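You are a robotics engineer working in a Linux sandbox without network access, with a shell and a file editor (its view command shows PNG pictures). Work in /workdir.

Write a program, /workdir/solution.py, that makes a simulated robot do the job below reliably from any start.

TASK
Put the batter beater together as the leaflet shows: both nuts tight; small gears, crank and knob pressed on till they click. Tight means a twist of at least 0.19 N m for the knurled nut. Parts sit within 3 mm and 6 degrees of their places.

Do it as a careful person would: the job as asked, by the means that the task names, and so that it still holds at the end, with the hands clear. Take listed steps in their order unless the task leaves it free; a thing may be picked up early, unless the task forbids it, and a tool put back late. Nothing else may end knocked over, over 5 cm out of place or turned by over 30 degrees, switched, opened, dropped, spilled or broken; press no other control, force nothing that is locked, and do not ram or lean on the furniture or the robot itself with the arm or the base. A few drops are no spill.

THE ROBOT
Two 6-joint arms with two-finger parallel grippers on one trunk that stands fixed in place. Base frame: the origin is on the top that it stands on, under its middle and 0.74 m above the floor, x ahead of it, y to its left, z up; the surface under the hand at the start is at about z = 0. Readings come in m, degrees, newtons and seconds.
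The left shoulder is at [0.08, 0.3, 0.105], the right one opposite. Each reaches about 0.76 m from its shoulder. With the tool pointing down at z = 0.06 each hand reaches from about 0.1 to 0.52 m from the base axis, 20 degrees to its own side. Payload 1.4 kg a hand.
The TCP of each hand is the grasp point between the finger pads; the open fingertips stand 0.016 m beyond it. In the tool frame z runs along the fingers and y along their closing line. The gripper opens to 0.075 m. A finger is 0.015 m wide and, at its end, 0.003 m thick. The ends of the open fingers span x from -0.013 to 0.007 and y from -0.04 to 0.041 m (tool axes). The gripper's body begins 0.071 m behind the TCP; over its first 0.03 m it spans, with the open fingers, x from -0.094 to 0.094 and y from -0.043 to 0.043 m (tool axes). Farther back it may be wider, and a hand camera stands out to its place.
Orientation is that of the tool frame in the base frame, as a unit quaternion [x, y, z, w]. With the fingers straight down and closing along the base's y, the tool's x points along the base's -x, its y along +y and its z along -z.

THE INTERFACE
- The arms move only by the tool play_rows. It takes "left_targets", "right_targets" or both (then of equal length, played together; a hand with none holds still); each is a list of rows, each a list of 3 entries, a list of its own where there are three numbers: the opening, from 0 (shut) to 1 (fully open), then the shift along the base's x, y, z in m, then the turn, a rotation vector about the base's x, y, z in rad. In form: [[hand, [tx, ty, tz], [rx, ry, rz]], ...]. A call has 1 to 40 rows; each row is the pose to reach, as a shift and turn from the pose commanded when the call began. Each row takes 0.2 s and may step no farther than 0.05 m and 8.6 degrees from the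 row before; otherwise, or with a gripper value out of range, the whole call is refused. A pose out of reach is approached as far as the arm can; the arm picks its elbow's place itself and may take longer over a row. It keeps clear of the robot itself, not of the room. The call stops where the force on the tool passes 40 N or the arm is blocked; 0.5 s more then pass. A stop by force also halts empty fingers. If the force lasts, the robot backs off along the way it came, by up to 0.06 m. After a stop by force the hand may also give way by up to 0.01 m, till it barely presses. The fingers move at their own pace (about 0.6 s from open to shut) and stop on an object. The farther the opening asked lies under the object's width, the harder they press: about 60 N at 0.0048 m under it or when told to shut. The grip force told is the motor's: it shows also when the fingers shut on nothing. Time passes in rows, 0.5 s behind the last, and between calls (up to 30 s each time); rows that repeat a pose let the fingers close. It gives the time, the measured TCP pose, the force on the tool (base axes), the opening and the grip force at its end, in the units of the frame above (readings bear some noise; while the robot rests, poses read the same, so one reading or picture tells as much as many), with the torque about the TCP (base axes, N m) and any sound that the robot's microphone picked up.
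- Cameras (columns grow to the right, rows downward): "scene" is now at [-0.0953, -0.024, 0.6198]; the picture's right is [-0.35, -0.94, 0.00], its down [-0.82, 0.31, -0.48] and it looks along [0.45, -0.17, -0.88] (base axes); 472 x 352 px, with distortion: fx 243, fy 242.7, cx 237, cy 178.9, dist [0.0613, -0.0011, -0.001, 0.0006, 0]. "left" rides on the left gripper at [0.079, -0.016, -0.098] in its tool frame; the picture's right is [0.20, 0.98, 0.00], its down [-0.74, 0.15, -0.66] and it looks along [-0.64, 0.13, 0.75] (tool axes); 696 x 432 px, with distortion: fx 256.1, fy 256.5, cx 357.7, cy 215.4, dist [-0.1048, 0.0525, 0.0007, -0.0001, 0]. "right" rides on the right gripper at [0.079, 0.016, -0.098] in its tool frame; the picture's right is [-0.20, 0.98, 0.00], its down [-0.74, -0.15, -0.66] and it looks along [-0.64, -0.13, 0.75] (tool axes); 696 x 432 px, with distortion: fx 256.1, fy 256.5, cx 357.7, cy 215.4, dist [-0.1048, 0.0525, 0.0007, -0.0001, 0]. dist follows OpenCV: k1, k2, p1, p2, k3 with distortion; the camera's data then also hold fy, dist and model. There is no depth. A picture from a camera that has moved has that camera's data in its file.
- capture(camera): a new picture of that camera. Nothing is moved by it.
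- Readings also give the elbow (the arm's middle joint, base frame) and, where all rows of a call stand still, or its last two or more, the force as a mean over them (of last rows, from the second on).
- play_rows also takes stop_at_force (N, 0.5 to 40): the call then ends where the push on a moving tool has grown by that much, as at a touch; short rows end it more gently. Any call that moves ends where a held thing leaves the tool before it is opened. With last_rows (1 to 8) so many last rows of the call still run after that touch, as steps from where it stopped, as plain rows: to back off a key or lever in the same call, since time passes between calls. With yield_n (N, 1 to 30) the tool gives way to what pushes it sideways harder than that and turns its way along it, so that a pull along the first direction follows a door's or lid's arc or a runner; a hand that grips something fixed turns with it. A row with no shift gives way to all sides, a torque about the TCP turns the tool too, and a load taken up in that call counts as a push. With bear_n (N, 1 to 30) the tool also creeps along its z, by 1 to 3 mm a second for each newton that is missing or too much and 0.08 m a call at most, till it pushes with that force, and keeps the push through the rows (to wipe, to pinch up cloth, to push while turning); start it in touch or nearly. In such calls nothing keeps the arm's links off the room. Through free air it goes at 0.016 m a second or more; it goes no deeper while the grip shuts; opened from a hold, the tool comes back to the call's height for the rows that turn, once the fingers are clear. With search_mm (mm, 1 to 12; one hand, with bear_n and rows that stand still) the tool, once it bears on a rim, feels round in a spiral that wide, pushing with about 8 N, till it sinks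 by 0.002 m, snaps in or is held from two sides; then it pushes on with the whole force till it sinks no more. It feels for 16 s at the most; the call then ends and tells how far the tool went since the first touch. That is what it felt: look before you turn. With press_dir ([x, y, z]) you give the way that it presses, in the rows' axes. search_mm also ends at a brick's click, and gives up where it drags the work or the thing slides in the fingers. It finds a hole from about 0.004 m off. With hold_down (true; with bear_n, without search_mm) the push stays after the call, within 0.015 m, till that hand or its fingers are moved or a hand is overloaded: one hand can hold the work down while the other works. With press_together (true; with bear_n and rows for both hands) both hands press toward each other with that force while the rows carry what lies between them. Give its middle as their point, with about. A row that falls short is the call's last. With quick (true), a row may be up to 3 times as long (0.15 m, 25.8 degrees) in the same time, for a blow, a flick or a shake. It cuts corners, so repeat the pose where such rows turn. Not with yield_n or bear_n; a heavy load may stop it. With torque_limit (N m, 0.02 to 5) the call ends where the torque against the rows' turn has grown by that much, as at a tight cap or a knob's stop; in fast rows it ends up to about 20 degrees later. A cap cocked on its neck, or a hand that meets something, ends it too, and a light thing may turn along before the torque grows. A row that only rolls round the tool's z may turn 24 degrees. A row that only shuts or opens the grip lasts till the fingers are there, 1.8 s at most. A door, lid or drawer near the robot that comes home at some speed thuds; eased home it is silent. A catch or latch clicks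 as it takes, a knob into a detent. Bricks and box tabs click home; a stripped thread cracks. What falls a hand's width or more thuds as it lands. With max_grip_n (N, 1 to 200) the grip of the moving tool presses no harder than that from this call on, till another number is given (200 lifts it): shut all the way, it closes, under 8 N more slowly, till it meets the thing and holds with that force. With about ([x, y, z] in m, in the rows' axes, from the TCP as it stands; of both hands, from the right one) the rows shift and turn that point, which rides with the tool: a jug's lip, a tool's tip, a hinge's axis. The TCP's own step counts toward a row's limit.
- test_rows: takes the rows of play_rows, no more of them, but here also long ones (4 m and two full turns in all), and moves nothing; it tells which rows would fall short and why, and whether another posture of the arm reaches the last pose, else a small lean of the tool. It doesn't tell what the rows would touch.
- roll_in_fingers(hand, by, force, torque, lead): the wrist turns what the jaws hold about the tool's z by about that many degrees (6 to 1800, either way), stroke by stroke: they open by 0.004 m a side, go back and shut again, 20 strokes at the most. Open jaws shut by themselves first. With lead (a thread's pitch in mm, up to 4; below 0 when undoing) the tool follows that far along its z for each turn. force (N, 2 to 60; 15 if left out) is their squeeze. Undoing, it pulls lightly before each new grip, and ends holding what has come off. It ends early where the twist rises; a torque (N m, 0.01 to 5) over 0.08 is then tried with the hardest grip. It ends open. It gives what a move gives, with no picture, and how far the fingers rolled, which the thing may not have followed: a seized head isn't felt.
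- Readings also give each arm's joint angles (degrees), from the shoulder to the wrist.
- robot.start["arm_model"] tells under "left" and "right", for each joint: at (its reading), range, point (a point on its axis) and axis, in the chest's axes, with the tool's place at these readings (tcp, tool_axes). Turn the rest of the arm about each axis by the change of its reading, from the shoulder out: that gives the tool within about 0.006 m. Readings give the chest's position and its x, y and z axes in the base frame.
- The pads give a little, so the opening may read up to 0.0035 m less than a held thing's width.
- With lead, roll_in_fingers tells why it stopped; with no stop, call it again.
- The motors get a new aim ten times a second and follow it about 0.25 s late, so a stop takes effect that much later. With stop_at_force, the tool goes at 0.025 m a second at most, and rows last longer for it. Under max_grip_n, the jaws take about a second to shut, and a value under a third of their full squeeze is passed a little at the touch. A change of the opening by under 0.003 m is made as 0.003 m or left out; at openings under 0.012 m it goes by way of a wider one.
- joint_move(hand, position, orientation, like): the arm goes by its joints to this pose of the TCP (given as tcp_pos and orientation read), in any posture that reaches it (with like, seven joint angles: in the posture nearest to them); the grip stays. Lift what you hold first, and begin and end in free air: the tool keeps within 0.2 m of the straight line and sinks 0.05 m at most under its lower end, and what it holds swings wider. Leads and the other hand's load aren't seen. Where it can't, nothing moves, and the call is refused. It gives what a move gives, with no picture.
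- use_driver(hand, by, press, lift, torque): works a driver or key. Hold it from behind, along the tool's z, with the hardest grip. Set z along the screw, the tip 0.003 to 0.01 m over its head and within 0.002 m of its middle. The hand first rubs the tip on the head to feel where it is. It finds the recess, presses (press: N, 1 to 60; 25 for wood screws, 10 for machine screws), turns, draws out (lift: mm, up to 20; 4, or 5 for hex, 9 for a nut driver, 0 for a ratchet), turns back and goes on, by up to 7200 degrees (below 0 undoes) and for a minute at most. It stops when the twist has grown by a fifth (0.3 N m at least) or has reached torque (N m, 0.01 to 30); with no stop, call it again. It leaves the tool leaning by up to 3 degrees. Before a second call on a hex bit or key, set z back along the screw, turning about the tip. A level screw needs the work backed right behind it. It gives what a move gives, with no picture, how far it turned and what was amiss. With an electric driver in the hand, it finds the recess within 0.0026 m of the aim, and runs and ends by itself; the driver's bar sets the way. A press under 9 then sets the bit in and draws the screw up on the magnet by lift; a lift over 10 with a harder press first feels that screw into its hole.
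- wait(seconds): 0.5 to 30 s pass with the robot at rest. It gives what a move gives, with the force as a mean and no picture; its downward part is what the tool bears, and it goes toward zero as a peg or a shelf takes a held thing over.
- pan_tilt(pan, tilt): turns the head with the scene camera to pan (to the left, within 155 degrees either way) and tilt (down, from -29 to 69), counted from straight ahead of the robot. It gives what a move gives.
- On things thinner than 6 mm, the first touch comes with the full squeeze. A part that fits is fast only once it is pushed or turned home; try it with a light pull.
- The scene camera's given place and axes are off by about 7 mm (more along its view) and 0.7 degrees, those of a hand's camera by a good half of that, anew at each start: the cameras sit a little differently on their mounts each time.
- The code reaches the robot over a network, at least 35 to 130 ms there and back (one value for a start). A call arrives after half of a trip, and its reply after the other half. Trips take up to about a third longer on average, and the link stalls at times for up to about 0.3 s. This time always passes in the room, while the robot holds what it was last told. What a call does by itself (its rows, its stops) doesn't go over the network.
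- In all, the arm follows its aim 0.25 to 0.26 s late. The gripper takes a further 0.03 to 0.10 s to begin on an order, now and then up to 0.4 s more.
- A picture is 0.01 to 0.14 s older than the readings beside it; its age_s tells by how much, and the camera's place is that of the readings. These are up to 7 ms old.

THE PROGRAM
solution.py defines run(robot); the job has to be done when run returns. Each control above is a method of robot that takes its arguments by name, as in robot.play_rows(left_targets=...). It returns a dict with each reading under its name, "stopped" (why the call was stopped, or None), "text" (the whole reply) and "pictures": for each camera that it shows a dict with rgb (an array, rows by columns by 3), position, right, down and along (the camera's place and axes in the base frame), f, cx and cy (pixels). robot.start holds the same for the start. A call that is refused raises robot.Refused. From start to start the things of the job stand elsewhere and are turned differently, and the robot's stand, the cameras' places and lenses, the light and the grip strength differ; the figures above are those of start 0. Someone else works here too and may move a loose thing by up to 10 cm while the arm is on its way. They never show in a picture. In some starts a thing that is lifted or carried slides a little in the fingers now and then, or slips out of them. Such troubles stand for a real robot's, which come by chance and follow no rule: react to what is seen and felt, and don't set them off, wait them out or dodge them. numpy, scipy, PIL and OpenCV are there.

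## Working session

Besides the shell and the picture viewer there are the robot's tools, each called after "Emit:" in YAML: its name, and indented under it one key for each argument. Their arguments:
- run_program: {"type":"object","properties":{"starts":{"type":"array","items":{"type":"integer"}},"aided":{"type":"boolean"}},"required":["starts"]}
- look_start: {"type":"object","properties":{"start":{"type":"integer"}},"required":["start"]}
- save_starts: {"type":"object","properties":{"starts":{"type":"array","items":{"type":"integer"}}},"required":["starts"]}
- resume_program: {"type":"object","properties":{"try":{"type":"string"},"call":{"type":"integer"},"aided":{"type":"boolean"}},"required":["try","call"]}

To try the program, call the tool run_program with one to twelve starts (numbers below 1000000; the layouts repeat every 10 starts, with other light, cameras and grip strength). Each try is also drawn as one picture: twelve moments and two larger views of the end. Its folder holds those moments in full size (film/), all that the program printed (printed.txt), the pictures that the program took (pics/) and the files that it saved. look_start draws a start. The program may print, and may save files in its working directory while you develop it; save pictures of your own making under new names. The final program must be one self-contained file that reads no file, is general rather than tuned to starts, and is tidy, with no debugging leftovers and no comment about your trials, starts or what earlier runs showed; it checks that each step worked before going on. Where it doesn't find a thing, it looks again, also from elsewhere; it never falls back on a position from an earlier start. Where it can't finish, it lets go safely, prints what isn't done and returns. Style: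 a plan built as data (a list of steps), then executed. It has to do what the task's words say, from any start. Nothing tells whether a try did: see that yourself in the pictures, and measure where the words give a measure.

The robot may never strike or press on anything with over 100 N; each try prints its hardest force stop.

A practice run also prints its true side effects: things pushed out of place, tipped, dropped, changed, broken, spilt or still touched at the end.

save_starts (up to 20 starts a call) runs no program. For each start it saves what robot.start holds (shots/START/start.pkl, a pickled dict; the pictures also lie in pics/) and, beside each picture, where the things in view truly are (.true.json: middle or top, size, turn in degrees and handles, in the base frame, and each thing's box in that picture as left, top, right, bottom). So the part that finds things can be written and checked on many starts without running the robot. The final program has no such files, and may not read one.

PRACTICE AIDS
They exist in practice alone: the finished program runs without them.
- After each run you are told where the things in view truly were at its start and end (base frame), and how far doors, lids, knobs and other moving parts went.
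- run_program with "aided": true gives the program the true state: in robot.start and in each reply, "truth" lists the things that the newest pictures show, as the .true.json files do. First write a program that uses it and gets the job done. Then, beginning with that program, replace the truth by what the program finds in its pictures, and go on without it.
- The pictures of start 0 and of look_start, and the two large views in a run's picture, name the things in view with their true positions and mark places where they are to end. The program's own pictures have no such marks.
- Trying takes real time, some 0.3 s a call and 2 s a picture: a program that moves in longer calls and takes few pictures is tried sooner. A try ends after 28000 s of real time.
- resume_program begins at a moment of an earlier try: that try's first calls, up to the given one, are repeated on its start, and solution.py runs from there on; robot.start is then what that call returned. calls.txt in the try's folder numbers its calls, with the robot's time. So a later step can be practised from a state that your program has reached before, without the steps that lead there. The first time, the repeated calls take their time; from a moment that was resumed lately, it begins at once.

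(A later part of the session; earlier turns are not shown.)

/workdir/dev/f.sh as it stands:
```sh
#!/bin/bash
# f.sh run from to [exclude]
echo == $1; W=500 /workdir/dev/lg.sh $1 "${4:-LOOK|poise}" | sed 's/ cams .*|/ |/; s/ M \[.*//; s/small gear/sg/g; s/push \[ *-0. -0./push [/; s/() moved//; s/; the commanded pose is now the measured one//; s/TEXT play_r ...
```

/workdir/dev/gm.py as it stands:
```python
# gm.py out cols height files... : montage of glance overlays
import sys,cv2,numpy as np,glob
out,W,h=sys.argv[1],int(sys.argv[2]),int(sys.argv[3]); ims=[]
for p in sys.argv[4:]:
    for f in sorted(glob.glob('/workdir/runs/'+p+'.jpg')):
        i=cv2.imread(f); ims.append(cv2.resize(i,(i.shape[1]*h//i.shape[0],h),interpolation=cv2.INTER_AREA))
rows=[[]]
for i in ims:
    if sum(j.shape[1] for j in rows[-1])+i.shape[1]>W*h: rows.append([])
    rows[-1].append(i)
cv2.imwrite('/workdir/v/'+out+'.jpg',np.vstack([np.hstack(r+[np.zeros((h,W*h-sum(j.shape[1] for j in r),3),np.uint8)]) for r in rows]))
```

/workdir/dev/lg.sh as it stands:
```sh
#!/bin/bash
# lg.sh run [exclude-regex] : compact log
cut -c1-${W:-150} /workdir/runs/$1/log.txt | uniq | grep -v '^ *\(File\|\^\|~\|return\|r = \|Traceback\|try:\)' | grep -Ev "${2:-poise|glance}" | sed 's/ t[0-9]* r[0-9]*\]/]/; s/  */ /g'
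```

```bash
cd /workdir && C=190 dev/f.sh 027_start25 542 680 | head -90; grep -E "nut h|TIGHTEN" runs/027_start25/log.txt | awk 'NR%6==0' | cut -c1-150 | head -70
```

```text
== 027_start25
[542] STEP first nut
[542] TAKE nut right p30 w24.3 c3.5 at [ 367.3 -490.3 7.7] up 1.00
[546] glance nut 0.98 moved [0.9 0.6 0. ] [0.6 0.9 0. ] | 
[546] glance nut 0.98 moved [1.4 1. 0. ] [0.6 0.8 0. ] | 
[546] glance nut 0.98 moved [1.5 1.1 0. ] [0.6 0.8 0. ] | 
[549] dip 1x left -0.0 dq [-0.33 1.46 0. 0.01 -0.11 -0.12]
[550] took gap 23.8 N 50.1 off [-1.4 -0.1 -0.3] [-0.2 -0.3 -0. ]
[552] glance nut 1.02 moved [-0.6 -0.3 0.9] [ 0.3 -0.2 -0.1] | 
[552] glance nut 1.04 moved [-1.2 -0.4 1.6] [ 0.9 -0.5 0.4] | 
[552] glance nut 1.01 moved [-1.2 -0.4 1.7] [ 2.2 -0.5 2.5] | 
[558] glance nut 0.91 moved [ 0.3 0.2 -0.2] [-0.4 0.6 0.1] | sta0.93 pot1.10 bea0.65 bea0.54 bri0.99 sma0.00 sma0.00 dri1.21 sle0.37 sle0.00 cov1.11
[558] glance nut 0.91 moved [ 0.4 0.2 -0.3] [-0.9 0.6 -0.2] | sta0.93 pot1.09 bea0.65 bea0.54 bri0.99 sma0.00 sma0.00 dri1.21 sle0.37 sle0.00 cov1.10
[558] glance nut 0.91 moved [ 0.4 0.2 -0.3] [-1.8 0.8 -1.9] | sta0.93 pot1.09 bea0.65 bea0.54 bri0.99 sma0.00 sma0.00 dri1.21 sle0.37 sle0.00 cov1.11
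[561] glance nut 0.80 moved [-0.1 0.1 -0.2] [ 0.2 0. -0.1] | sta0.85 pot1.07 bea0.54 bea0.41 bri0.98 sma0.00 sma0.00 dri1.14 sle0.58 sle0.00 cov1.11
[561] glance nut 0.80 moved [-0.1 0.1 -0.2] [ 0.7 0.3 -0.8] | sta0.85 pot1.07 bea0.54 bea0.41 bri0.98 sma0.00 sma0.00 dri1.14 sle0.58 sle0.00 cov1.11
[561] glance nut 0.80 moved [-0.1 0.1 -0.2] [ 0.5 0.5 -1.7] | sta0.85 pot1.07 bea0.54 bea0.41 bri0.98 sma0.00 sma0.00 dri1.14 sle0.58 sle0.00 cov1.11
[562] dip 1x left -1.4 dq [ 0.4 6.02 -0.15 0.64 0.18 0.33]
[562] height 7.0 of 16.4 [ 0.8 -0.5 7. ] [ 2.9 -1.6 0.2]
[565] stroke 112
[568] glance nut 0.93 moved [-0.2 0.5 -6. ] [-0.1 0. 0. ] | sta0.74 pot0.93 bea0.51 bea0.37 bri0.93 sma0.00 sma0.00 dri0.83 sle0.86 sle0.00 cov1.01
[568] nut h 1.0 twist before -0.02 z82 y-2.0 t0 z154 y136.0 t180
[574] glance nut 0.81 moved [-0.5 -0. 0.2] [-0.2 -0.1 0. ] | sta0.77 pot0.97 bea0.70 bea0.48 bri0.87 sma0.00 sma0.00 dri0.67 sle0.98 sle0.00 cov1.07
[574] nut h 1.0 twist before 0.0 z82 y-2.0 t0 z154 y28.0 t180
[591] TIGHTEN False 16 calls, last 0.04 gap 23.1
[594] glance nut 0.82 moved [-0.2 0.3 -0.1] [-0.3 -0. 0. ] | sta0.75 pot0.99 bea0.67 bea0.59 bri0.86 sma0.00 sma0.00 dri0.68 sle1.07 sle0.00 cov1.08
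[594] nut h 0.5 twist before 0.04 z82 y-2.0 t0 z154 y-84.0 t180
[600] glance nut 0.79 moved [-0. 0.2 0.8] [-0.2 -0. 0. ] | sta0.78 pot0.98 bea0.60 bea0.54 bri0.85 sma0.00 sma0.00 dri0.69 sle1.08 sle0.00 cov1.05
[600] nut h 0.9 twist before 0.03 z82 y-2.0 t0 z154 y165.0 t180
[617] TIGHTEN False 16 calls, last 0.02 gap 23.8
[620] glance nut 0.84 moved [-0.1 0.3 0.3] [-0.3 0.1 0. ] | sta0.65 pot1.01 bea0.66 bea0.48 bri0.87 sma0.00 sma0.00 dri0.66 sle1.06 sle0.00 cov1.10
[620] nut h 1.0 twist before 0.02 z82 y-2.0 t0 z154 y49.0 t179
[637] TIGHTEN False 16 calls, last 0.03 gap 23.7
[640] glance nut 0.83 moved [ 0.2 0.4 -0. ] [-0.3 0. 0. ] | sta0.73 pot0.99 bea0.61 bea0.65 bri0.87 sma0.00 sma0.00 dri0.68 sle1.01 sle0.00 cov1.06
[640] nut h 0.7 twist before 0.03 z82 y-2.0 t0 z154 y-65.0 t180
[646] glance nut 0.79 moved [0.3 0.3 0.4] [-0.3 0.1 0. ] | sta0.74 pot1.01 bea0.56 bea0.53 bri0.86 sma0.00 sma0.00 dri0.61 sle1.07 sle0.00 cov1.06
[646] nut h 0.8 twist before 0.02 z82 y-2.0 t0 z154 y-173.0 t180
[663] TIGHTEN False 16 calls, last 0.01 gap 23.6
[666] glance nut 0.82 moved [0.2 0.4 0.4] [-0.3 0. 0. ] | sta0.75 pot0.97 bea0.48 bea0.50 bri0.88 sma0.00 sma0.00 dri0.67 sle1.09 sle0.00 cov1.04
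[666] nut h 0.8 twist before 0.01 z82 y-2.0 t0 z154 y73.0 t180
[617 t1119 r1701]   TIGHTEN False 16 calls, last 0.02 gap 23.8
[666 t1171 r1786]   nut h 0.8 twist before 0.01 z82 y-2.0 t0 z154 y73.0 t180
[729 t1234 r1892]   TIGHTEN False 16 calls, last 0.04 gap 23.2
[778 t1285 r1971]   nut h 0.9 twist before 0.06 z82 y-2.0 t0 z154 y0.0 t180
[841 t1347 r2070]   TIGHTEN False 16 calls, last 0.04 gap 23.7
[890 t1398 r2160]   nut h 1.0 twist before 0.03 z82 y-2.0 t0 z154 y-76.0 t179
[950 t1454 r2257]   nut h 1.0 twist before 0.01 z82 y-2.0 t0 z154 y-57.0 t179
[1010 t1508 r2354]   nut h 0.9 twist before 0.08 z82 y-2.0 t0 z154 y-40.0 t179
[1070 t1564 r2458]   nut h 1.0 twist before 0.02 z82 y-2.0 t0 z154 y-19.0 t179
[1130 t1620 r2556]   nut h 1.1 twist before 0.03 z82 y-2.0 t0 z154 y-1.0 t179
[1190 t1674 r2657]   nut h 1.3 twist before -0.02 z82 y-2.0 t0 z154 y14.0 t178
[1253 t1736 r2766]   TIGHTEN False 16 calls, last 0.03 gap 23.2
[1302 t1786 r2863]   nut h 1.0 twist before 0.04 z82 y-2.0 t0 z154 y-67.0 t178
[1362 t1889 r3026]   nut h 0.9 twist before 0.01 z82 y-2.0 t0 z154 y-164.0 t178
[1414 t1963 r3182]   nut h 0.6 twist before 0.03 z82 y-2.0 t0 z154 y103.0 t178
[1474 t2028 r3322]   nut h 0.5 twist before 0.06 z82 y-2.0 t0 z154 y125.0 t178
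[1537 t2102 r3489]   TIGHTEN False 16 calls, last -0.03 gap 23.2
[1578 t2174 r3648]   nut h 0.6 twist before -0.01 z82 y-2.0 t0 z154 y-61.0 t178
[1630 t2246 r3816]   nut h 0.6 twist before 0.07 z82 y-2.0 t0 z154 y-156.0 t178
[1690 t2310 r3974]   nut h 0.8 twist before 0.05 z82 y-2.0 t0 z154 y-139.0 t178
[1742 t2384 r4144]   nut h 0.7 twist before 0.03 z82 y-2.0 t0 z154 y126.0 t178
[1802 t2449 r4281]   nut h 0.6 twist before 0.01 z82 y-2.0 t0 z154 y138.0 t178
[1854 t2522 r4436]   nut h 0.5 twist before 0.0 z82 y-2.0 t0 z154 y43.0 t178
[1917 t2599 r4609]   TIGHTEN False 16 calls, last -0.02 gap 23.4
[1966 t2662 r4750]   nut h 0.6 twist before 0.03 z82 y-2.0 t0 z154 y-23.0 t179
[2035 t2758 r4904]   TIGHTEN False 13 calls, last 0.0 gap 22.9
[2081 t2814 r4991]   TIGHTEN False 13 calls, last 0.0 gap 22.9
[2124 t2863 r5067]   nut h 0.4 twist before 0.0 z82 y-2.0 t0 z154 y33.0 t180
[2170 t2919 r5153]   nut h 0.2 twist before 0.07 z82 y-2.0 t0 z154 y33.0 t180
[2221 t2969 r5242]   nut h 0.1 twist before 0.01 z82 y-2.0 t0 z154 y124.0 t180
[2281 t3061 r5365]   nut h 0.6 twist before 0.05 z82 y-2.0 t0 z154 y-149.0 t180
[2347 t3128 r5472]   TIGHTEN False 17 calls, last 0.04 gap 23.2
[2398 t3183 r5560]   nut h 0.7 twist before 0.06 z82 y-2.0 t0 z154 y90.0 t180
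[2461 t3242 r5655]   nut h 0.8 twist before 0.08 z82 y-2.0 t0 z154 y88.0 t180
[2527 t3308 r5763]   TIGHTEN False 17 calls, last 0.05 gap 23.1
[2578 t3361 r5847]   nut h 0.5 twist before 0.07 z82 y-2.0 t0 z154 y-31.0 t180
[2644 t3425 r5954]   TIGHTEN False 17 calls, last 0.07 gap 23.1
[2698 t3486 r6048]   TIGHTEN False 17 calls, last 0.05 gap 23.1
[2761 t3544 r6150]   TIGHTEN False 17 calls, last 0.05 gap 23.1
[2812 t3599 r6269]   nut h 0.5 twist before 0.02 z82 y-2.0 t0 z154 y88.0 t180
[2875 t3658 r6385]   nut h 0.3 twist before 0.09 z82 y-2.0 t0 z154 y87.0 t180
[2929 t3718 r6496]   nut h 0.5 twist before 0.04 z82 y-2.0 t0 z154 y-30.0 t180
[2999 t3806 r6640]   nut h 1.0 twist before -0.02 z82 y-2.0 t0 z154 y-30.0 t180
[3044 t3870 r6736]   nut h 0.4 twist before 0.02 z82 y-2.0 t0 z154 y91.0 t180
[3098 t3931 r6832]   nut h 0.7 twist before 0.11 z82 y-2.0 t0 z154 y-28.0 t180
[3164 t3996 r6937]   TIGHTEN False 17 calls, last 0.07 gap 23.4
[3218 t4058 r7035]   TIGHTEN False 17 calls, last 0.02 gap 23.2
[3272 t4119 r7128]   TIGHTEN False 17 calls, last 0.03 gap 23.1
[3326 t4180 r7228]   TIGHTEN False 17 calls, last 0.01 gap 23.1
[3380 t4242 r7321]   TIGHTEN False 17 calls, last 0.04 gap 23.1
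[3443 t4302 r7417]   TIGHTEN False 17 calls, last 0.09 gap 22.9
[3506 t4361 r7518]   TIGHTEN False 17 calls, last 0.03 gap 22.9
[3569 t4421 r7618]   TIGHTEN False 17 calls, last 0.01 gap 23.1
[3620 t4476 r7712]   nut h 0.4 twist before 0.01 z82 y-2.0 t0 z154 y88.0 t179
```

```bash
cd /workdir && C=220 dev/f.sh 027_start24 850 945 | head -70
```

```text
== 027_start24
[852] glance crank 1.34 moved [ 1.9 -0.6 -0.1] [-0. 0. -0.8] | 
[856] dip 1x left -0.4 dq [ 0.14 2.97 -0.08 0.15 0.08 -0.09]
[857] took gap 5.6 N 57.5 off [-0.1 -0.1 -0.5] [-0.4 0.2 -0.2]
[859] glance crank 1.45 moved [0.4 0.1 0.4] [ 1.8 -4.4 0.5] | 
[865] glance crank 1.52 moved [-0.3 -0.1 0.3] [1.3 3.6 0.7] | sta0.61 pot0.90 bea0.56 bea0.79 bri0.66 sma0.00 sma0.00 dri1.13 sle0.18 sle0.58 cov1.04 nut0.79 nut0.76
[870] glance crank 1.55 moved [ 0.2 -0.3 0. ] [-1. 3.2 -0. ] | sta0.62 pot0.97 bea0.60 bea0.88 bri0.84 sma0.01 sma0.08 dri0.91 sle0.09 sle0.73 cov1.01 nut0.79 nut0.76
[874] glance crank 1.52 moved [-0. 0.1 0.1] [0. 0.4 0.1] | sta0.61 pot0.97 bea0.51 bea0.87 bri0.96 sma0.21 sma0.09 dri0.94 sle0.15 sle0.72 cov1.02 nut0.75 nut0.68
[875] dip 1x left 6.3 dq [ 0.14 1.57 -0.07 -0.08 0.14 -0.03]
[875] height 7.5 of 9.2 [-0.3 -0.8 7.5] [ 0.2 -0.6 -0. ]
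[876] rub () off [-0.7 1.9 5.7]
[876] height 7.9 of 9.2 [ 0.5 -1.9 7.9] [-0.8 0.2 0.3]
[877] rub () off [-0.2 1.1 4.5]
[877] height 4.7 of 9.2 [ 0.1 -1.1 4.7] [-0.8 0.4 0.1]
[879] push [ -2.]  [ 0.3 -0.5 -0.1] F [-0.8, 1.4, 1.3]
[883] glance crank 1.51 moved [-0.6 -0.1 2. ] [ 0.4 -0.1 -0.9] | sta0.65 pot0.96 bea0.61 bea0.88 bri0.75 sma0.00 sma0.00 dri0.54 sle0.00 sle0.00 cov0.96 nut0.72 nut0.77
[883] CHECK crank True [-0.6 -0.1 2. ] [ 0.4 -0.1 -0.9] arm[172, 120, 171]y-180.0t0
[883] TAKE crank left p10 w21.4 c2.7 at [162.7 124. 172.9] up 1.00
[889] glance crank 1.44 moved [ 0.5 -0.4 -0.1] [ 0.1 0.5 -1. ] | sta0.25 pot1.21 bea0.00 bea0.00 bri0.00 sma0.00 sma0.00 dri0.53 sle0.00 sle0.00 cov1.11 nut0.50 nut0.00
[892] dip 1x left -0.9 dq [ 0.2 2.37 0.1 -0.11 0.18 0.01]
[893] took gap 20.0 N 58.3 off [-0.5 0.1 -1.7] [ 0.5 -0. -0.7]
[898] glance crank 1.27 moved [0. 0.4 0.3] [ 0.4 -0.2 -0.2] | sta0.37 pot1.26 bea0.00 bea0.43 bri0.86 sma0.00 sma0.00 dri0.68 sle0.00 sle0.50 cov1.16 nut0.22 nut0.74
[899] push [ -5.]  [ 0.4 -0.4 -0.4] F [-0.7, 1.3, 1.9]
[899] height 1.0 of 9.2 [-1. -0.1 1. ] [ 1.4 -0.8 -1.3]
[900] push [ -8.]  [-0.2 0.2 -0.2] F [1.4, 1.1, 4.2]
[900] height 0.9 of 9.2 [-0.8 -0.4 0.9] [ 1.3 -0.8 -1.3]
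[901] push [ -11.]  [-0.3 -0.3 0. ] F [-0.2, 1.2, 7.3]
[901] height 0.9 of 9.2 [-0.5 -0.1 0.9] [ 1.3 -0.9 -1.4]
[902] push [ -14.]  [-0.1 -0.3 0.1] F [-0.8, 1.9, 11.6]
[902] height 1.0 of 9.2 [-0.4 0.2 1. ] [ 1.3 -0.8 -1.5]
[903] push [ -17.]  [0.7 0.2 0.4] F [-1.4, 0.7, 14.4]
[903] height 1.4 of 9.2 [-1.1 0. 1.4] [ 1.4 -0.8 -1.4]
[904] push [ -20.]  [-0.2 -0. -0.1] F [-1.0, 2.5, 15.5]
[904] height 1.3 of 9.2 [-0.9 0. 1.3] [ 1.2 -0.9 -1.5]
[905] push [ -23.]  [-0.3 -0.4 0.2] F [0.0, 0.4, 18.6]
[905] height 1.5 of 9.2 [-0.6 0.4 1.5] [ 1.3 -0.8 -1.5]
[906]  heard: snap
[906] push [ -26.]  [-0.3 -0.3 -2. ] F [0.4, 1.9, 19.9]
[906] height -0.6 of 9.2 [-0.2 0.7 -0.6] [ 0.8 -1. -1.5]
[907]  
[907] push [ -2.]  [-0.1 1.2 0.3] F [-0.8, 2.1, 0.4]
[911] glance crank 1.43 moved [-0.8 1.3 -0.2] [-0.8 -0.7 -2.1] | sta0.32 pot1.23 bea0.00 bea0.44 bri0.84 sma0.00 sma0.00 dri0.95 sle0.00 sle0.51 cov1.21 nut0.44 nut0.63
[911] CHECK crank True [-0.8 1.3 -0.2] [-0.8 -0.7 -2.1] arm[172, 120, 170]y180.0t0
[911] SAVED crank
[911] STEP knob
[911] TAKE knob right p60 w25.4 c2.9 at [411.8 35.6 11.8] up 0.16
[918] glance knob 1.38 moved [0.4 1.6 0. ] [0.2 0.1 0.4] | 
[924] dip 2x left -1.2 dq [-0.02 1.36 0.11 -0.1 0. -0. ]
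[925] took gap 24.4 N 58.5 off [ 0.7 -0. -1.2] [-0.1 0.2 -0.2]
[927] glance knob 1.30 moved [ 1.8 -0.1 -2.2] [-0.2 0.7 0.3] | 
[934] glance knob 0.79 moved [-0.5 0.2 -0.3] [-0.3 -2.3 0.9] | sta0.23 pot0.13 bea0.00 bea0.00 bri0.16 sma0.00 sma0.00 dri0.25 sle0.00 sle0.00 cov0.27 nut0.02 nut0.43 cra0.86
[934] glance knob 0.94 moved [ 1.4 0.1 -0.5] [-0.1 8.3 2.7] | sta0.23 pot0.16 bea0.00 bea0.00 bri0.17 sma0.00 sma0.00 dri0.26 sle0.00 sle0.00 cov0.27 nut0.01 nut0.42 cra0.86
[934] glance knob 0.87 moved [-2.3 -0.1 3.9] [-2.2 -3.1 -1.3] | sta0.26 pot0.17 bea0.00 bea0.00 bri0.17 sma0.00 sma0.00 dri0.29 sle0.00 sle0.03 cov0.27 nut0.01 nut0.42 cra0.85
[934] PRINT knob: the stand is not where it was <put_on>thread>sight
[935] PUT DOWN [403.5 54.3 8.8] [78.4 22.6 18.3]
[941] push [ -2.]  [-0. -0.8 -0.4] F [-2.9, -0.7, -1.0]
```

```bash
cd /workdir && cat src/b2_shapes.py && ls runs/027_start25/g05[0-9][0-9]* && python3 dev/gm.py a 3 330 '027_start25/g0546_nut' '027_start25/g0552_nut' '027_start25/g0568_nut' '027_start25/g0470_nut' '027_start25/g0574_nut' 2>&1 | tail -1; ls runs/027_start25/g04[67]*
```

```text
def rod(radius, low, high, tip=0.0, **how):
    """A cylinder, with a chamfer of the given height at its top."""
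    top = [(radius, high - tip), (radius - min(tip, 1.4), high)] if tip else [(radius, high)]
    return Round([(radius, low)] + top, **how)


def hole(radius, low, high, at=(0, 0), unseen=()):
    return Round([(radius, low), (radius, high)], at, kind="hole", unseen=unseen)


def plate(length, width, corner, low, high, at=(0, 0), **how):
    return rod(corner, low, high, at=at, half=(length / 2 - corner, width / 2 - corner), **how)


POSTS = ((92.2, 0), (-92.2, 0))
SHAFTS = ((32.5, 0), (-32.5, 0))
CRANK_PIN = (58, 0)
SHAPES = {
    "stand": Shape(plate(229.7, 134.4, 30, 3, 14.5),
                   *(Round([(5.8, 14.5), (5.8, 110.7), (4.8, 111.7), (2.85, 111.7), (2.85, 162.3), (1.6, 164.3)], at)
                     for at in POSTS)),
    "pot": Shape(Round([(67.3, 0), (67.3, 83), (66.9, 84.3)], kind="wall", unseen=(1,)), rod(64, 0, 3, kind="room"),
                 *(rod(2.45, 3, 59, 2.5, at=at) for at in SHAFTS),
                 *(plate(46, 27.9, 7, 67.7, 81, (side * 84.7, 0)) for side in (1, -1)),
                 *(hole(6.4, 67.7, 81, at) for at in POSTS)),
    "beater": Shape(Round([(5.85, 0), (5.85, 90), (4.9, 91), (2.9, 91), (2.9, 111.2), (1.5, 113.7)]),
                    Round([(12, 1), (21, 15), (21, 42), (10, 60)], kind="room")),
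    "bridge": Shape(plate(212, 44, 12.3, 0, 8), rod(3.7, 8, 22.5, 2),
                    *(hole(3.15, 0, 8, at) for at in POSTS), *(hole(3, 0, 8, at) for at in SHAFTS)),
    "small gear": Shape(rod(7.4, 7, 18.3, 0.6, unseen=(0,)), rod(12, 0, 8, kind="room")),
    "drive gear": Shape(Round([(18.8, 0), (18.8, 7.4), (8.9, 7.4), (8.9, 34.3), (7.4, 35.8), (3.95, 35.8), (3.95, 44), (3, 45)],
                              unseen=(0,)), rod(22.5, 0, 7.4, kind="room")),
    "sleeve": Shape(rod(7.6, 0, 20.8), hole(4.1, 0, 20.8)),
    "cover": Shape(plate(212, 50, 12.7, 0, 7.4), hole(9, 0, 7.4), *(hole(3.65, 0, 7.4, at) for at in POSTS)),
    "nut": Shape(rod(12.15, 0, 11.7, 0.8), hole(3.1, 0, 11.7)),
    "crank": Shape(rod(10.7, 0, 13.3), plate(62, 14, 6, 0, 11.1, (35, 0)), rod(2.9, 11.1, 29.8, 1, at=CRANK_PIN),
                   hole(4.3, 0, 9, unseen=(1,))),
    "knob": Shape(Round([(9.1, 0), (8.6, 19.6), (11.2, 23), (12.7, 29), (12, 34), (8.1, 37.8), (3, 39)]),
                  hole(3.5, 0, 18, unseen=(1,))),
    "board": Shape(plate(279.6, 210, 1, 0, 7.9), *(rod(2.3, 7.9, 36, at=(96, y)) for y in (-30, 55))),
}
TOOTHED = Shape(Round([(8.4, 0), (8.4, 8.4), (7.3, 8.4), (7.3, 17.4), (6.7, 18)], unseen=(2,)),
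                Teeth(12, [(8.4, 0), (12.1, 0.4), (12.1, 6.7), (8.4, 8.4)]))
TOOTHED_OUTLINE = 0.37


class Look:
    """How a kind of thing shows on the table.

    outline is the share of its model's edges that a picture shows. colour is its brightness, redness and blueness
    against the table's, in logarithms; shiny things show by their edges. rests are the rotation vectors, in degrees,
    with which it can lie still, and perches the heights at which it may lie.
    """

    def __init__(self, count, outline, colour=None, rests=((0, 0, 0),), shiny=False, perches=(0,), seen_at=12):
        self.count, self.outline, self.colour, self.shiny = count, outline, colour and np.array(colour), shiny
        self.rests = [turn(np.array(rest) * DEG) for rest in rests]
        self.perches, self.seen_at = np.array(perches) * MM, seen_at * MM


BLACK = (-1.57, 0.05, -0.04)
UPRIGHT, OVERTURNED, ON_SIDE = (0, 0, 0), (180, 0, 0), (90, 0, 0)
LOOKS = {
    "stand": Look(1, 0.55, (-0.64, -0.41, -0.39)),
    "board": Look(1, 0.65, (-0.64, 0.39, -0.29)),
    "pot": Look(1, 0.4, shiny=True, seen_at=80),
    "cover": Look(1, 0.62, (-0.93, 1.28, -0.19), perches=(0, 17)),
    "bridge": Look(1, 0.58, (-0.37, 0.12, -0.11), perches=(0, 17)),
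    "drive gear": Look(1, 0.37, (-0.94, 0.43, -1.26), (UPRIGHT, (112, 0, 0))),
    "knob": Look(1, 0.42, (-0.75, 1.06, -0.13), (UPRIGHT, (82, 0, 0))),
    "sleeve": Look(2, 0.48, BLACK, (UPRIGHT, ON_SIDE)),
    "small gear": Look(2, 0.54, (0, 0.12, -0.125), (UPRIGHT, OVERTURNED, ON_SIDE)),
    "nut": Look(2, 0.55, (-0.2, 0.1, -0.07), (UPRIGHT, ON_SIDE), shiny=True),
    "beater": Look(2, 0.4, None, (UPRIGHT, (103, 0, 0)), shiny=True),
    "crank": Look(1, 0.4, (-0.25, 0.08, -0.06), (UPRIGHT, ON_SIDE, (-90, 0, 0)), shiny=True),
}
LARGE = ("stand", "board", "pot", "cover", "bridge")
SMALL = tuple(kind for kind in LOOKS if kind not in LARGE)
runs/027_start25/g0546_nut.jpg
runs/027_start25/g0546_nut_.jpg
runs/027_start25/g0546_nut__.jpg
runs/027_start25/g0552_nut.jpg
runs/027_start25/g0552_nut_.jpg
runs/027_start25/g0552_nut__.jpg
runs/027_start25/g0558_nut.jpg
runs/027_start25/g0558_nut_.jpg
runs/027_start25/g0558_nut__.jpg
runs/027_start25/g0561_nut.jpg
runs/027_start25/g0561_nut_.jpg
runs/027_start25/g0561_nut__.jpg
runs/027_start25/g0568_nut.jpg
runs/027_start25/g0574_nut.jpg
runs/027_start25/g0594_nut.jpg
runs/027_start25/g0462_cover.jpg
runs/027_start25/g0462_cover_.jpg
runs/027_start25/g0468_nut.jpg
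runs/027_start25/g0468_nut_.jpg
runs/027_start25/g0468_nut__.jpg
runs/027_start25/g0474_nut.jpg
runs/027_start25/g0474_nut_.jpg
runs/027_start25/g0474_nut__.jpg
```

```bash
cd /workdir && cat src/i_planning.py
```

```text
# ---------------------------------------------------------------- choosing grasps

ABOVE = 0.045
FIRMEST = 36.0
AWKWARD = 5.0


class Pinch:
    """A place where the fingers may take a part, in mm and degrees.

    bearing and roll turn the closing line from the part's y; span is the widest that the fingers pass as they leave;
    depths tell how far their tips go beyond the place; cost is how much worse than the part's best pinch it is.
    """

    def __init__(self, point, width, depths, bearing=0, roll=0, span=0, cost=0.0):
        self.frame = shift(np.array(point) * MM) @ turns(2, bearing * DEG) @ turns(0, roll * DEG)
        self.width, self.span = width * MM, max(span, width) * MM
        self.depths, self.cost = np.array(depths) * MM, cost


class Grasp:
    """One way of holding a part: the tool's pose in the part's frame, and the middle of the touch in the tool's."""

    def __init__(self, pinch, flip, pitch, depth):
        self.width, self.span, self.place, self.pitch = pinch.width, pinch.span, pinch.frame[:3, 3], pitch
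        self.touch = np.array([np.interp(depth, [0, 0.008, 0.012], [0.0005, -0.0029, -0.0046]), Gripper.MIDDLE[1], 0.016 - depth])
        self.pose = pinch.frame @ turns(2, flip) @ turns(1, np.pi - pitch) @ shift(-self.touch)
        self.cost = pinch.cost + 0.1 * (pinch.depths.max() - depth) / MM + 0.4 * pitch ** 2


class Part:
    """How a kind of part is handled: its weight, the turns that leave it looking the same, and its pinches."""

    def __init__(self, kind, weight, copies, *pinches, reversible=False):
        self.shape, self.weight, self.pinches = SHAPES[kind], weight, pinches
        self.turns = turns(2, np.arange(copies) * 2 * np.pi / copies)
        if reversible:
            self.turns = np.vstack([self.turns, self.turns @ shift(self.shape.height * Z) @ turns(1, np.pi)])

    def grasps(self):
        """The grasps in which nothing but the fingers' faces meets the part."""
        skin, grasps = cKDTree(self.shape.cloud), []
        for pinch in self.pinches:
            spheres = gripper(pinch.width + 5 * MM).spheres
            margin = spheres[:, 3] + np.interp(-spheres[:, 2], [-0.012, 0.06], [0, 5 * MM])
            for flip in (0,) if self.shape.is_round else (0, np.pi):
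                for pitch, depth in itertools.product(np.arange(-140, 141, 10) * DEG, pinch.depths):
                    grasp = Grasp(pinch, flip, pitch, depth)
                    leeway = self.leeway(grasp)
                    if leeway > 0.5 * MM and (skin.query(carry(grasp.pose, spheres[:, :3]))[0] > margin).all():
                        grasp.cost += 2 * np.exp(-leeway / (1.5 * MM))
                        grasps.append(grasp)
        return grasps

    def leeway(self, grasp):
        """How far the fingers' faces may be off before they shut on a wider place of the part."""
        x, y, z = (carry(inv(grasp.pose), self.shape.cloud) - Gripper.MIDDLE).T
        back, inner = (np.interp(-z, -Gripper.SECTIONS[:, 0], Gripper.SECTIONS[:, column]) for column in (1, 2))
        proud = np.abs(y) - grasp.width / 2 - inner
        return np.max([z - 16 * MM, x - 6 * MM, back - x], axis=0)[(proud > 1.5 * MM) & (proud < 8 * MM)].min(initial=1)

    def distrust(self, failed):
        """Makes grasps that are like one that failed less likely to be chosen."""
        for grasp in self.grasps:
            grasp.cost += (grasp.width == failed.width) * np.exp(-((grasp.pitch - failed.pitch) / (15 * DEG)) ** 2)

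    def tools(self, pose):
        """The tool's poses for each look-alike turn of the part and each grasp."""
        return pose @ self.turns[:, None] @ np.array([grasp.pose for grasp in self.grasps])


def rim_pinch(bearing):
    return Pinch((-66.3 * np.sin(bearing * DEG), 66.3 * np.cos(bearing * DEG), 72), 2, (11,), bearing, span=8, cost=abs(bearing) / 60)


ROUND = 24
PARTS = {kind: Part(kind, *details, reversible=kind == "sleeve") for kind, details in {
    "pot": (2.0, 2, *map(rim_pinch, (-35, -20, 0, 20, 35))),
    "beater": (0.3, ROUND, Pinch((0, 0, 83), 11.7, (4, 8)), Pinch((0, 0, 104), 5.8, (3, 7), cost=0.6),
               Pinch((0, 0, 30), 42, (12,), cost=4.0)),
    "bridge": (1.7, 2, *(Pinch((x, 0, 4), 44, (2, 4, 7), cost=x / 30) for x in (0, 20, 45))),
    "small gear": (0.1, ROUND, Pinch((0, 0, 14.2), 14.8, (2, 3.5))),
    "drive gear": (1.2, ROUND, Pinch((0, 0, 25), 17.8, (4, 7, 11))),
    "sleeve": (0.05, ROUND, Pinch((0, 0, 12), 15.2, (4, 7))),
    "cover": (1.0, 2, *(Pinch((x, 0, 3.7), 50, (2, 4, 7), cost=x / 30) for x in (0, 20, 45))),
    "nut": (0.4, ROUND, Pinch((0, 0, 7.6), 24.3, (3,))),
    "crank": (0.9, 1, Pinch((0, 0, 7), 21.4, (4, 7)), Pinch((22, 0, 6), 14, (4, 7), cost=0.3),
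              Pinch((58, 0, 22), 5.8, (4, 7), 90, cost=1.0), *(Pinch((28, 0, 5.5), 11.1, (4,), roll=roll) for roll in (90, -90))),
    "knob": (0.1, ROUND, Pinch((0, 0, 29), 25.4, (4, 8), cost=0.4), Pinch((0, 0, 12), 17.6, (4, 7), span=25.4)),
}.items()}


def station_costs(space, part, pose, rise, leaving):
    """How awkward it is to have a part at a pose and so far above it, for each look-alike turn and each grasp."""
    tools, chain = part.tools(pose), space.arm.chain
    costs = np.full(tools.shape[:2], np.inf)
    usable = (np.abs(tools[..., 2, 1]) < 0.55) & (slack(chain.solve(tools)) > 1.5 * DEG)
    if not usable.any():
        return costs
    low, high = chain.solve(tools[usable]), chain.reach(shift(rise * Z) @ tools[usable])
    leaning = angle_between(chain.tool(high)[:, :3, 2], tools[usable][:, :3, 2])
    found = (1.2 * np.exp(-np.minimum(slack(low), slack(high)) / (6 * DEG)) + leaning / (3 * DEG)
             + 0.3 * (low[:, 4] / (60 * DEG)) ** 2 + 0.15 * (low[:, 5] / (90 * DEG)) ** 2)
    found[slack(high) <= 0] = np.inf
    gaps = np.array([grasp.span if leaving else grasp.width for grasp in part.grasps])[np.nonzero(usable)[1]] + 6 * MM
    for q, gap in itertools.product((low, high), np.unique(gaps)):
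        some = np.isfinite(found) & (gaps == gap)
        under, beside = space.margins(q[some], gap)
        found[some] += np.where(np.minimum(under, beside) > -1.2 * MM, 2.5 * np.exp(-beside / (4 * MM)) + np.exp(-under / (1.5 * MM)), np.inf)
    costs[usable] = found
    return costs


def pressing_costs(chain, tools, touches, pose):
    """How badly tool poses suit a firm push along a part's axis, by the wrist's strain and the fingers' lever; 1 is the most to try."""
    q = chain.solve(tools)
    frames = chain.frames(q)
    levers = [np.cross(frames[..., joint, :3, axis], pose[:3, 3] - frames[..., joint, :3, 3])[..., 2] for joint, axis in enumerate(JOINT_AXES)]
    strain = -FIRMEST * np.stack(levers, axis=-1) / STIFFNESS
    aside = np.linalg.norm(touches[..., :2], axis=-1) > 12 * MM
    return np.nan_to_num(np.linalg.norm(strain[..., 3:], axis=-1) / (38 * DEG)) + 2 * (slack(q + strain) < 0) + 4 * aside


def stroke_costs(costs):
    """For each turn and grasp of a round part: the cost of the best clockwise stroke that starts there."""
    worst = np.maximum.accumulate([np.roll(costs, steps, axis=0) for steps in range(15)])
    return (worst + 20 / (np.arange(15) + 1)[:, None, None]).min(axis=0) - 2


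class Carry:
    """A way to take a part to a pose: the arm, the grasp, and the look-alike turn of the part to which that refers."""

    def __init__(self, arm, part, start_costs, end, end_costs):
        totals = start_costs.min(axis=0) + end_costs.min(axis=0) + [grasp.cost for grasp in part.grasps]
        best = totals.argmin()
        start_turn, end_turn = (part.turns[costs[:, best].argmin()] for costs in (start_costs, end_costs))
        self.arm, self.grasp, self.cost, self.end, self.last = arm, copy.copy(part.grasps[best]), totals[best], end, True
        self.grasp.pose, self.relabel = end_turn @ self.grasp.pose, start_turn @ inv(end_turn)


def stopovers(room, thing):
    """Poses in which a thing could rest on the bare table, with room round it and within easy reach of both arms."""
    grid = table_grid(((0.12, -0.3), (0.46, 0.4)), 0, 0.015).reshape(-1, 3)
    others = np.vstack([other.cloud for other in room.things if other is not thing] + [room.clutter])
    others, shape = cKDTree(others[:, :2]), thing.shape
    merit = np.minimum(others.query(grid[:, :2])[0], 0.075)
    merit -= 0.12 * np.linalg.norm(grid - room.first("stand").middle * [1, 0.5, 0], axis=1)
    for _ in range(3):
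        spot = grid[merit.argmax()]
        merit[np.linalg.norm(grid - spot, axis=1) < 0.09] = -np.inf
        for rest in LOOKS[thing.kind].rests:
            count = 1 if shape.is_round and rest[2, 2] > 0.99 else 0 if rest[2, 2] < -0.99 else 7
            for swing in turns(2, np.arange(count) * 2 * np.pi / 7):
                pose = room.resting(shape, shift(spot) @ swing @ rest @ shift(-shape.middle))
                if others.query(carry(pose, shape.sparse)[:, :2])[0].min() > 0.012:
                    yield pose


def seat_costs(space, step, seat, final=False):
    """How awkward it is to put a step's part on and fasten it, for each look-alike turn and each grasp.

    Unless the grasp is the final one, the part can be taken anew for pressing.
    """
    part = PARTS[step.kind]
    costs = station_costs(space, part, seat, step.travel + HOVER, True)
    if step.fastening == "press":
        pressing = pressing_costs(space.arm.chain, part.tools(seat), np.array([grasp.place for grasp in part.grasps]), seat)
        return costs + (2 * pressing if final else 0.7 * np.where(pressing > 1, 1.4, pressing))
    return stroke_costs(costs) if step.fastening == "screw" else costs


def plan_hold(room, thing, step):
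    """The best way to take hold of a part that is on its pins."""
    costs = {arm: seat_costs(room.space(arm, [thing], parked=True), step, thing.pose, True) for arm in room.rig.arms.values()}
    return min((Carry(arm, PARTS[thing.kind], costs[arm], thing.pose, costs[arm]) for arm in costs), key=lambda way: way.cost)


def plan_carry(room, thing, step, seat):
    """The best way to take a thing to its seat, or else to a stopover from where that is easier."""
    part, arms = PARTS[thing.kind], list(room.rig.arms.values())
    spaces = {arm: room.space(arm, [thing], parked=True) for arm in arms}
    picks = {arm: station_costs(spaces[arm], part, thing.pose, ABOVE, False) for arm in arms}
    seats = {arm: seat_costs(spaces[arm], step, seat) for arm in arms}
    best = min((Carry(arm, part, picks[arm], seat, seats[arm]) for arm in arms), key=lambda way: way.cost)
    for pose in stopovers(room, thing) if best.cost > AWKWARD else ():
        stops = {arm: station_costs(spaces[arm], part, pose, ABOVE, False) for arm in arms}
        way = min((Carry(arm, part, picks[arm], pose, stops[arm]) for arm in arms), key=lambda way: way.cost)
        way.cost = 1 + 0.6 * way.cost + min(Carry(arm, part, stops[arm], seat, seats[arm]).cost for arm in arms)
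        if way.cost < best.cost:
            best, way.last = way, False
    return best


def viewpoints(space, points, solids, eyes, distances, elevations):
    """Joint vectors, best first, from which an arm's camera sees some points, across the sight of other eyes."""
    arm, rng, middle, count = space.arm, space.room.rng, points.mean(axis=0), 8000
    distance, height = rng.uniform(*distances, count), rng.uniform(*elevations, count) * DEG
    cameras = turns(2, rng.uniform(-np.pi, np.pi, count)) @ turns(1, np.pi / 2 + height)
    sights = cameras[:, :3, 2].copy()
    cameras = (cameras @ turns(2, rng.uniform(-np.pi, np.pi, count)) @ turns(0, rng.uniform(-30, 5, count) * DEG)
               @ turns(1, rng.uniform(-38, 38, count) * DEG))
    cameras[:, :3, 3] = middle - distance[:, None] * sights
    q = arm.chain.solve(cameras @ inv(arm.chain.mount))
    q, cameras, sights, distance = (values[slack(q) > 6 * DEG] for values in (q, cameras, sights, distance))
    merit = -0.25 * np.abs(q - arm.q) @ REACHES - distance / distances[0] + 0.8 * sights[:, 2]
    for eye in eyes:
        merit -= 1.5 * (unit(sights[:, :2]) @ unit((middle - eye)[:2])) ** 2
    merit += 3 * arm.lens.shows(arm.lens.pixels(carry(inv(cameras), points)), 25).mean(axis=1)
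    order = np.argsort(-merit)[:700]
    order = order[space.clearance(q[order]) > 14 * MM][:120]
    for k in order:
        fingers = moved_solids(gripper(arm.gap).solids, cameras[k] @ inv(arm.chain.mount))
        merit[k] -= 4 * hidden(cameras[k, :3, 3], points, np.concatenate([*solids, fingers])).mean()
    return q[order[np.argsort(-merit[order])]]
```

```bash
cd /workdir && python3 dev/gm.py a 4 330 '027_start25/g0468_nut' '027_start25/g0474_nut' '027_start25/g0546_nut' '027_start25/g0552_nut' '027_start25/g0568_nut' '027_start20/'$(ls runs/027_start20 | grep _nut.jpg | sed -n 1p | sed s/.jpg//) '027_start20/'$(ls runs/027_start20 | grep _nut.jpg | sed -n 6p | sed s/.jpg//) '027_start20/'$(ls runs/027_start20 | grep _nut.jpg | sed -n 18p | sed s/.jpg//); cat dev/rp.py
```

```text
# replay helpers: pictures of a run with joints; from rp import *
from st import *
import json,re,cv2,os
class Run:
    def __init__(s,run):
        s.run=run;s.dir=f'/workdir/runs/{run}';s.R=rec(run)
        caps=[int(l.split()[0]) for l in open(s.dir+'/calls.txt') if 'capture' in l]
        files=sorted((f for f in glob.glob(s.dir+'/pics/*.png') if '/000_' not in f),key=lambda f:int(os.path.basename(f).split('_')[0]))
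        s.files=dict(zip(caps,files));s.states=sorted(int(f[-8:-4]) for f in glob.glob(s.dir+'/s[0-9]*.pkl'))
        s.log=open(s.dir+'/log.txt').read().splitlines()
    def job(s,call):
        return load(f'{s.run}/s{max(c for c in s.states if c<=call):04d}')
    def set(s,job,call):
        for h,arm in job.rig.arms.items():
            r=[r for r in s.R if r[0]<=call and r[1]==h][-1];arm.motors,arm.aim,arm.gap=r[6],r[4][-1],r[7]
    def pic(s,job,call):
        s.set(job,call);f=s.files[call];d=json.load(open(f[:-4]+'.json'));d['rgb']=cv2.imread(f)[...,::-1];cam=f.split('_')[-1][:-4];p=Picture(cam,d)
        if cam in HANDS:
            arm=job.rig.arms[cam]
            arm.motors=joint_angles(arm.chain.read_base,shift(-arm.camera_drift)@p.pose@inv(arm.chain.read_mount));p.pose=arm.tool@arm.chain.mount
        p.joints={h:a.q for h,a in job.rig.arms.items()};p.gaps={h:a.gap for h,a in job.rig.arms.items()};p.blockers=robot_solids(job.rig.chains,p)
        return p
    def pics(s,job,call):
        return [s.pic(job,c) for c in ((call-1,call) if call-1 in s.files else (call,))]
def crop(p,point,half=0.018,size=400,marks=()):
    c=p.project(point);h=half*256/np.linalg.norm(carry(inv(p.pose),point));k=size/(2*h);x0,y0=c-h
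    i=cv2.warpAffine(np.ascontiguousarray(p.rgb[...,::-1]),np.array([[k,0,-x0*k],[0,k,-y0*k]]),(size,size),flags=cv2.INTER_CUBIC)
    i=cv2.normalize(i,None,0,255,cv2.NORM_MINMAX)
    for px,col in marks:
        for q in px: cv2.circle(i,tuple(int(v) for v in (q-[x0,y0])*k*16),14,col,-1,cv2.LINE_AA,4)
    return np.ascontiguousarray(i[::-1,::-1])
def marks(fit,p,numbers):
    v=fit.views;fit.views=[w for w in v if w[0] is p];t=[(t['pixels'],(0,255,0)) for t in fit.trace(numbers)];fit.views=v;return t
def sheet(ims,cols,name):
    ims=ims+[0*ims[0]]*(-len(ims)%cols);cv2.imwrite(f'/workdir/v/{name}.jpg',np.vstack([np.hstack(ims[k:k+cols]) for k in range(0,len(ims),cols)]))
def label(i,t): cv2.putText(i,t,(3,14),0,.5,(0,255,255),1);return i
```

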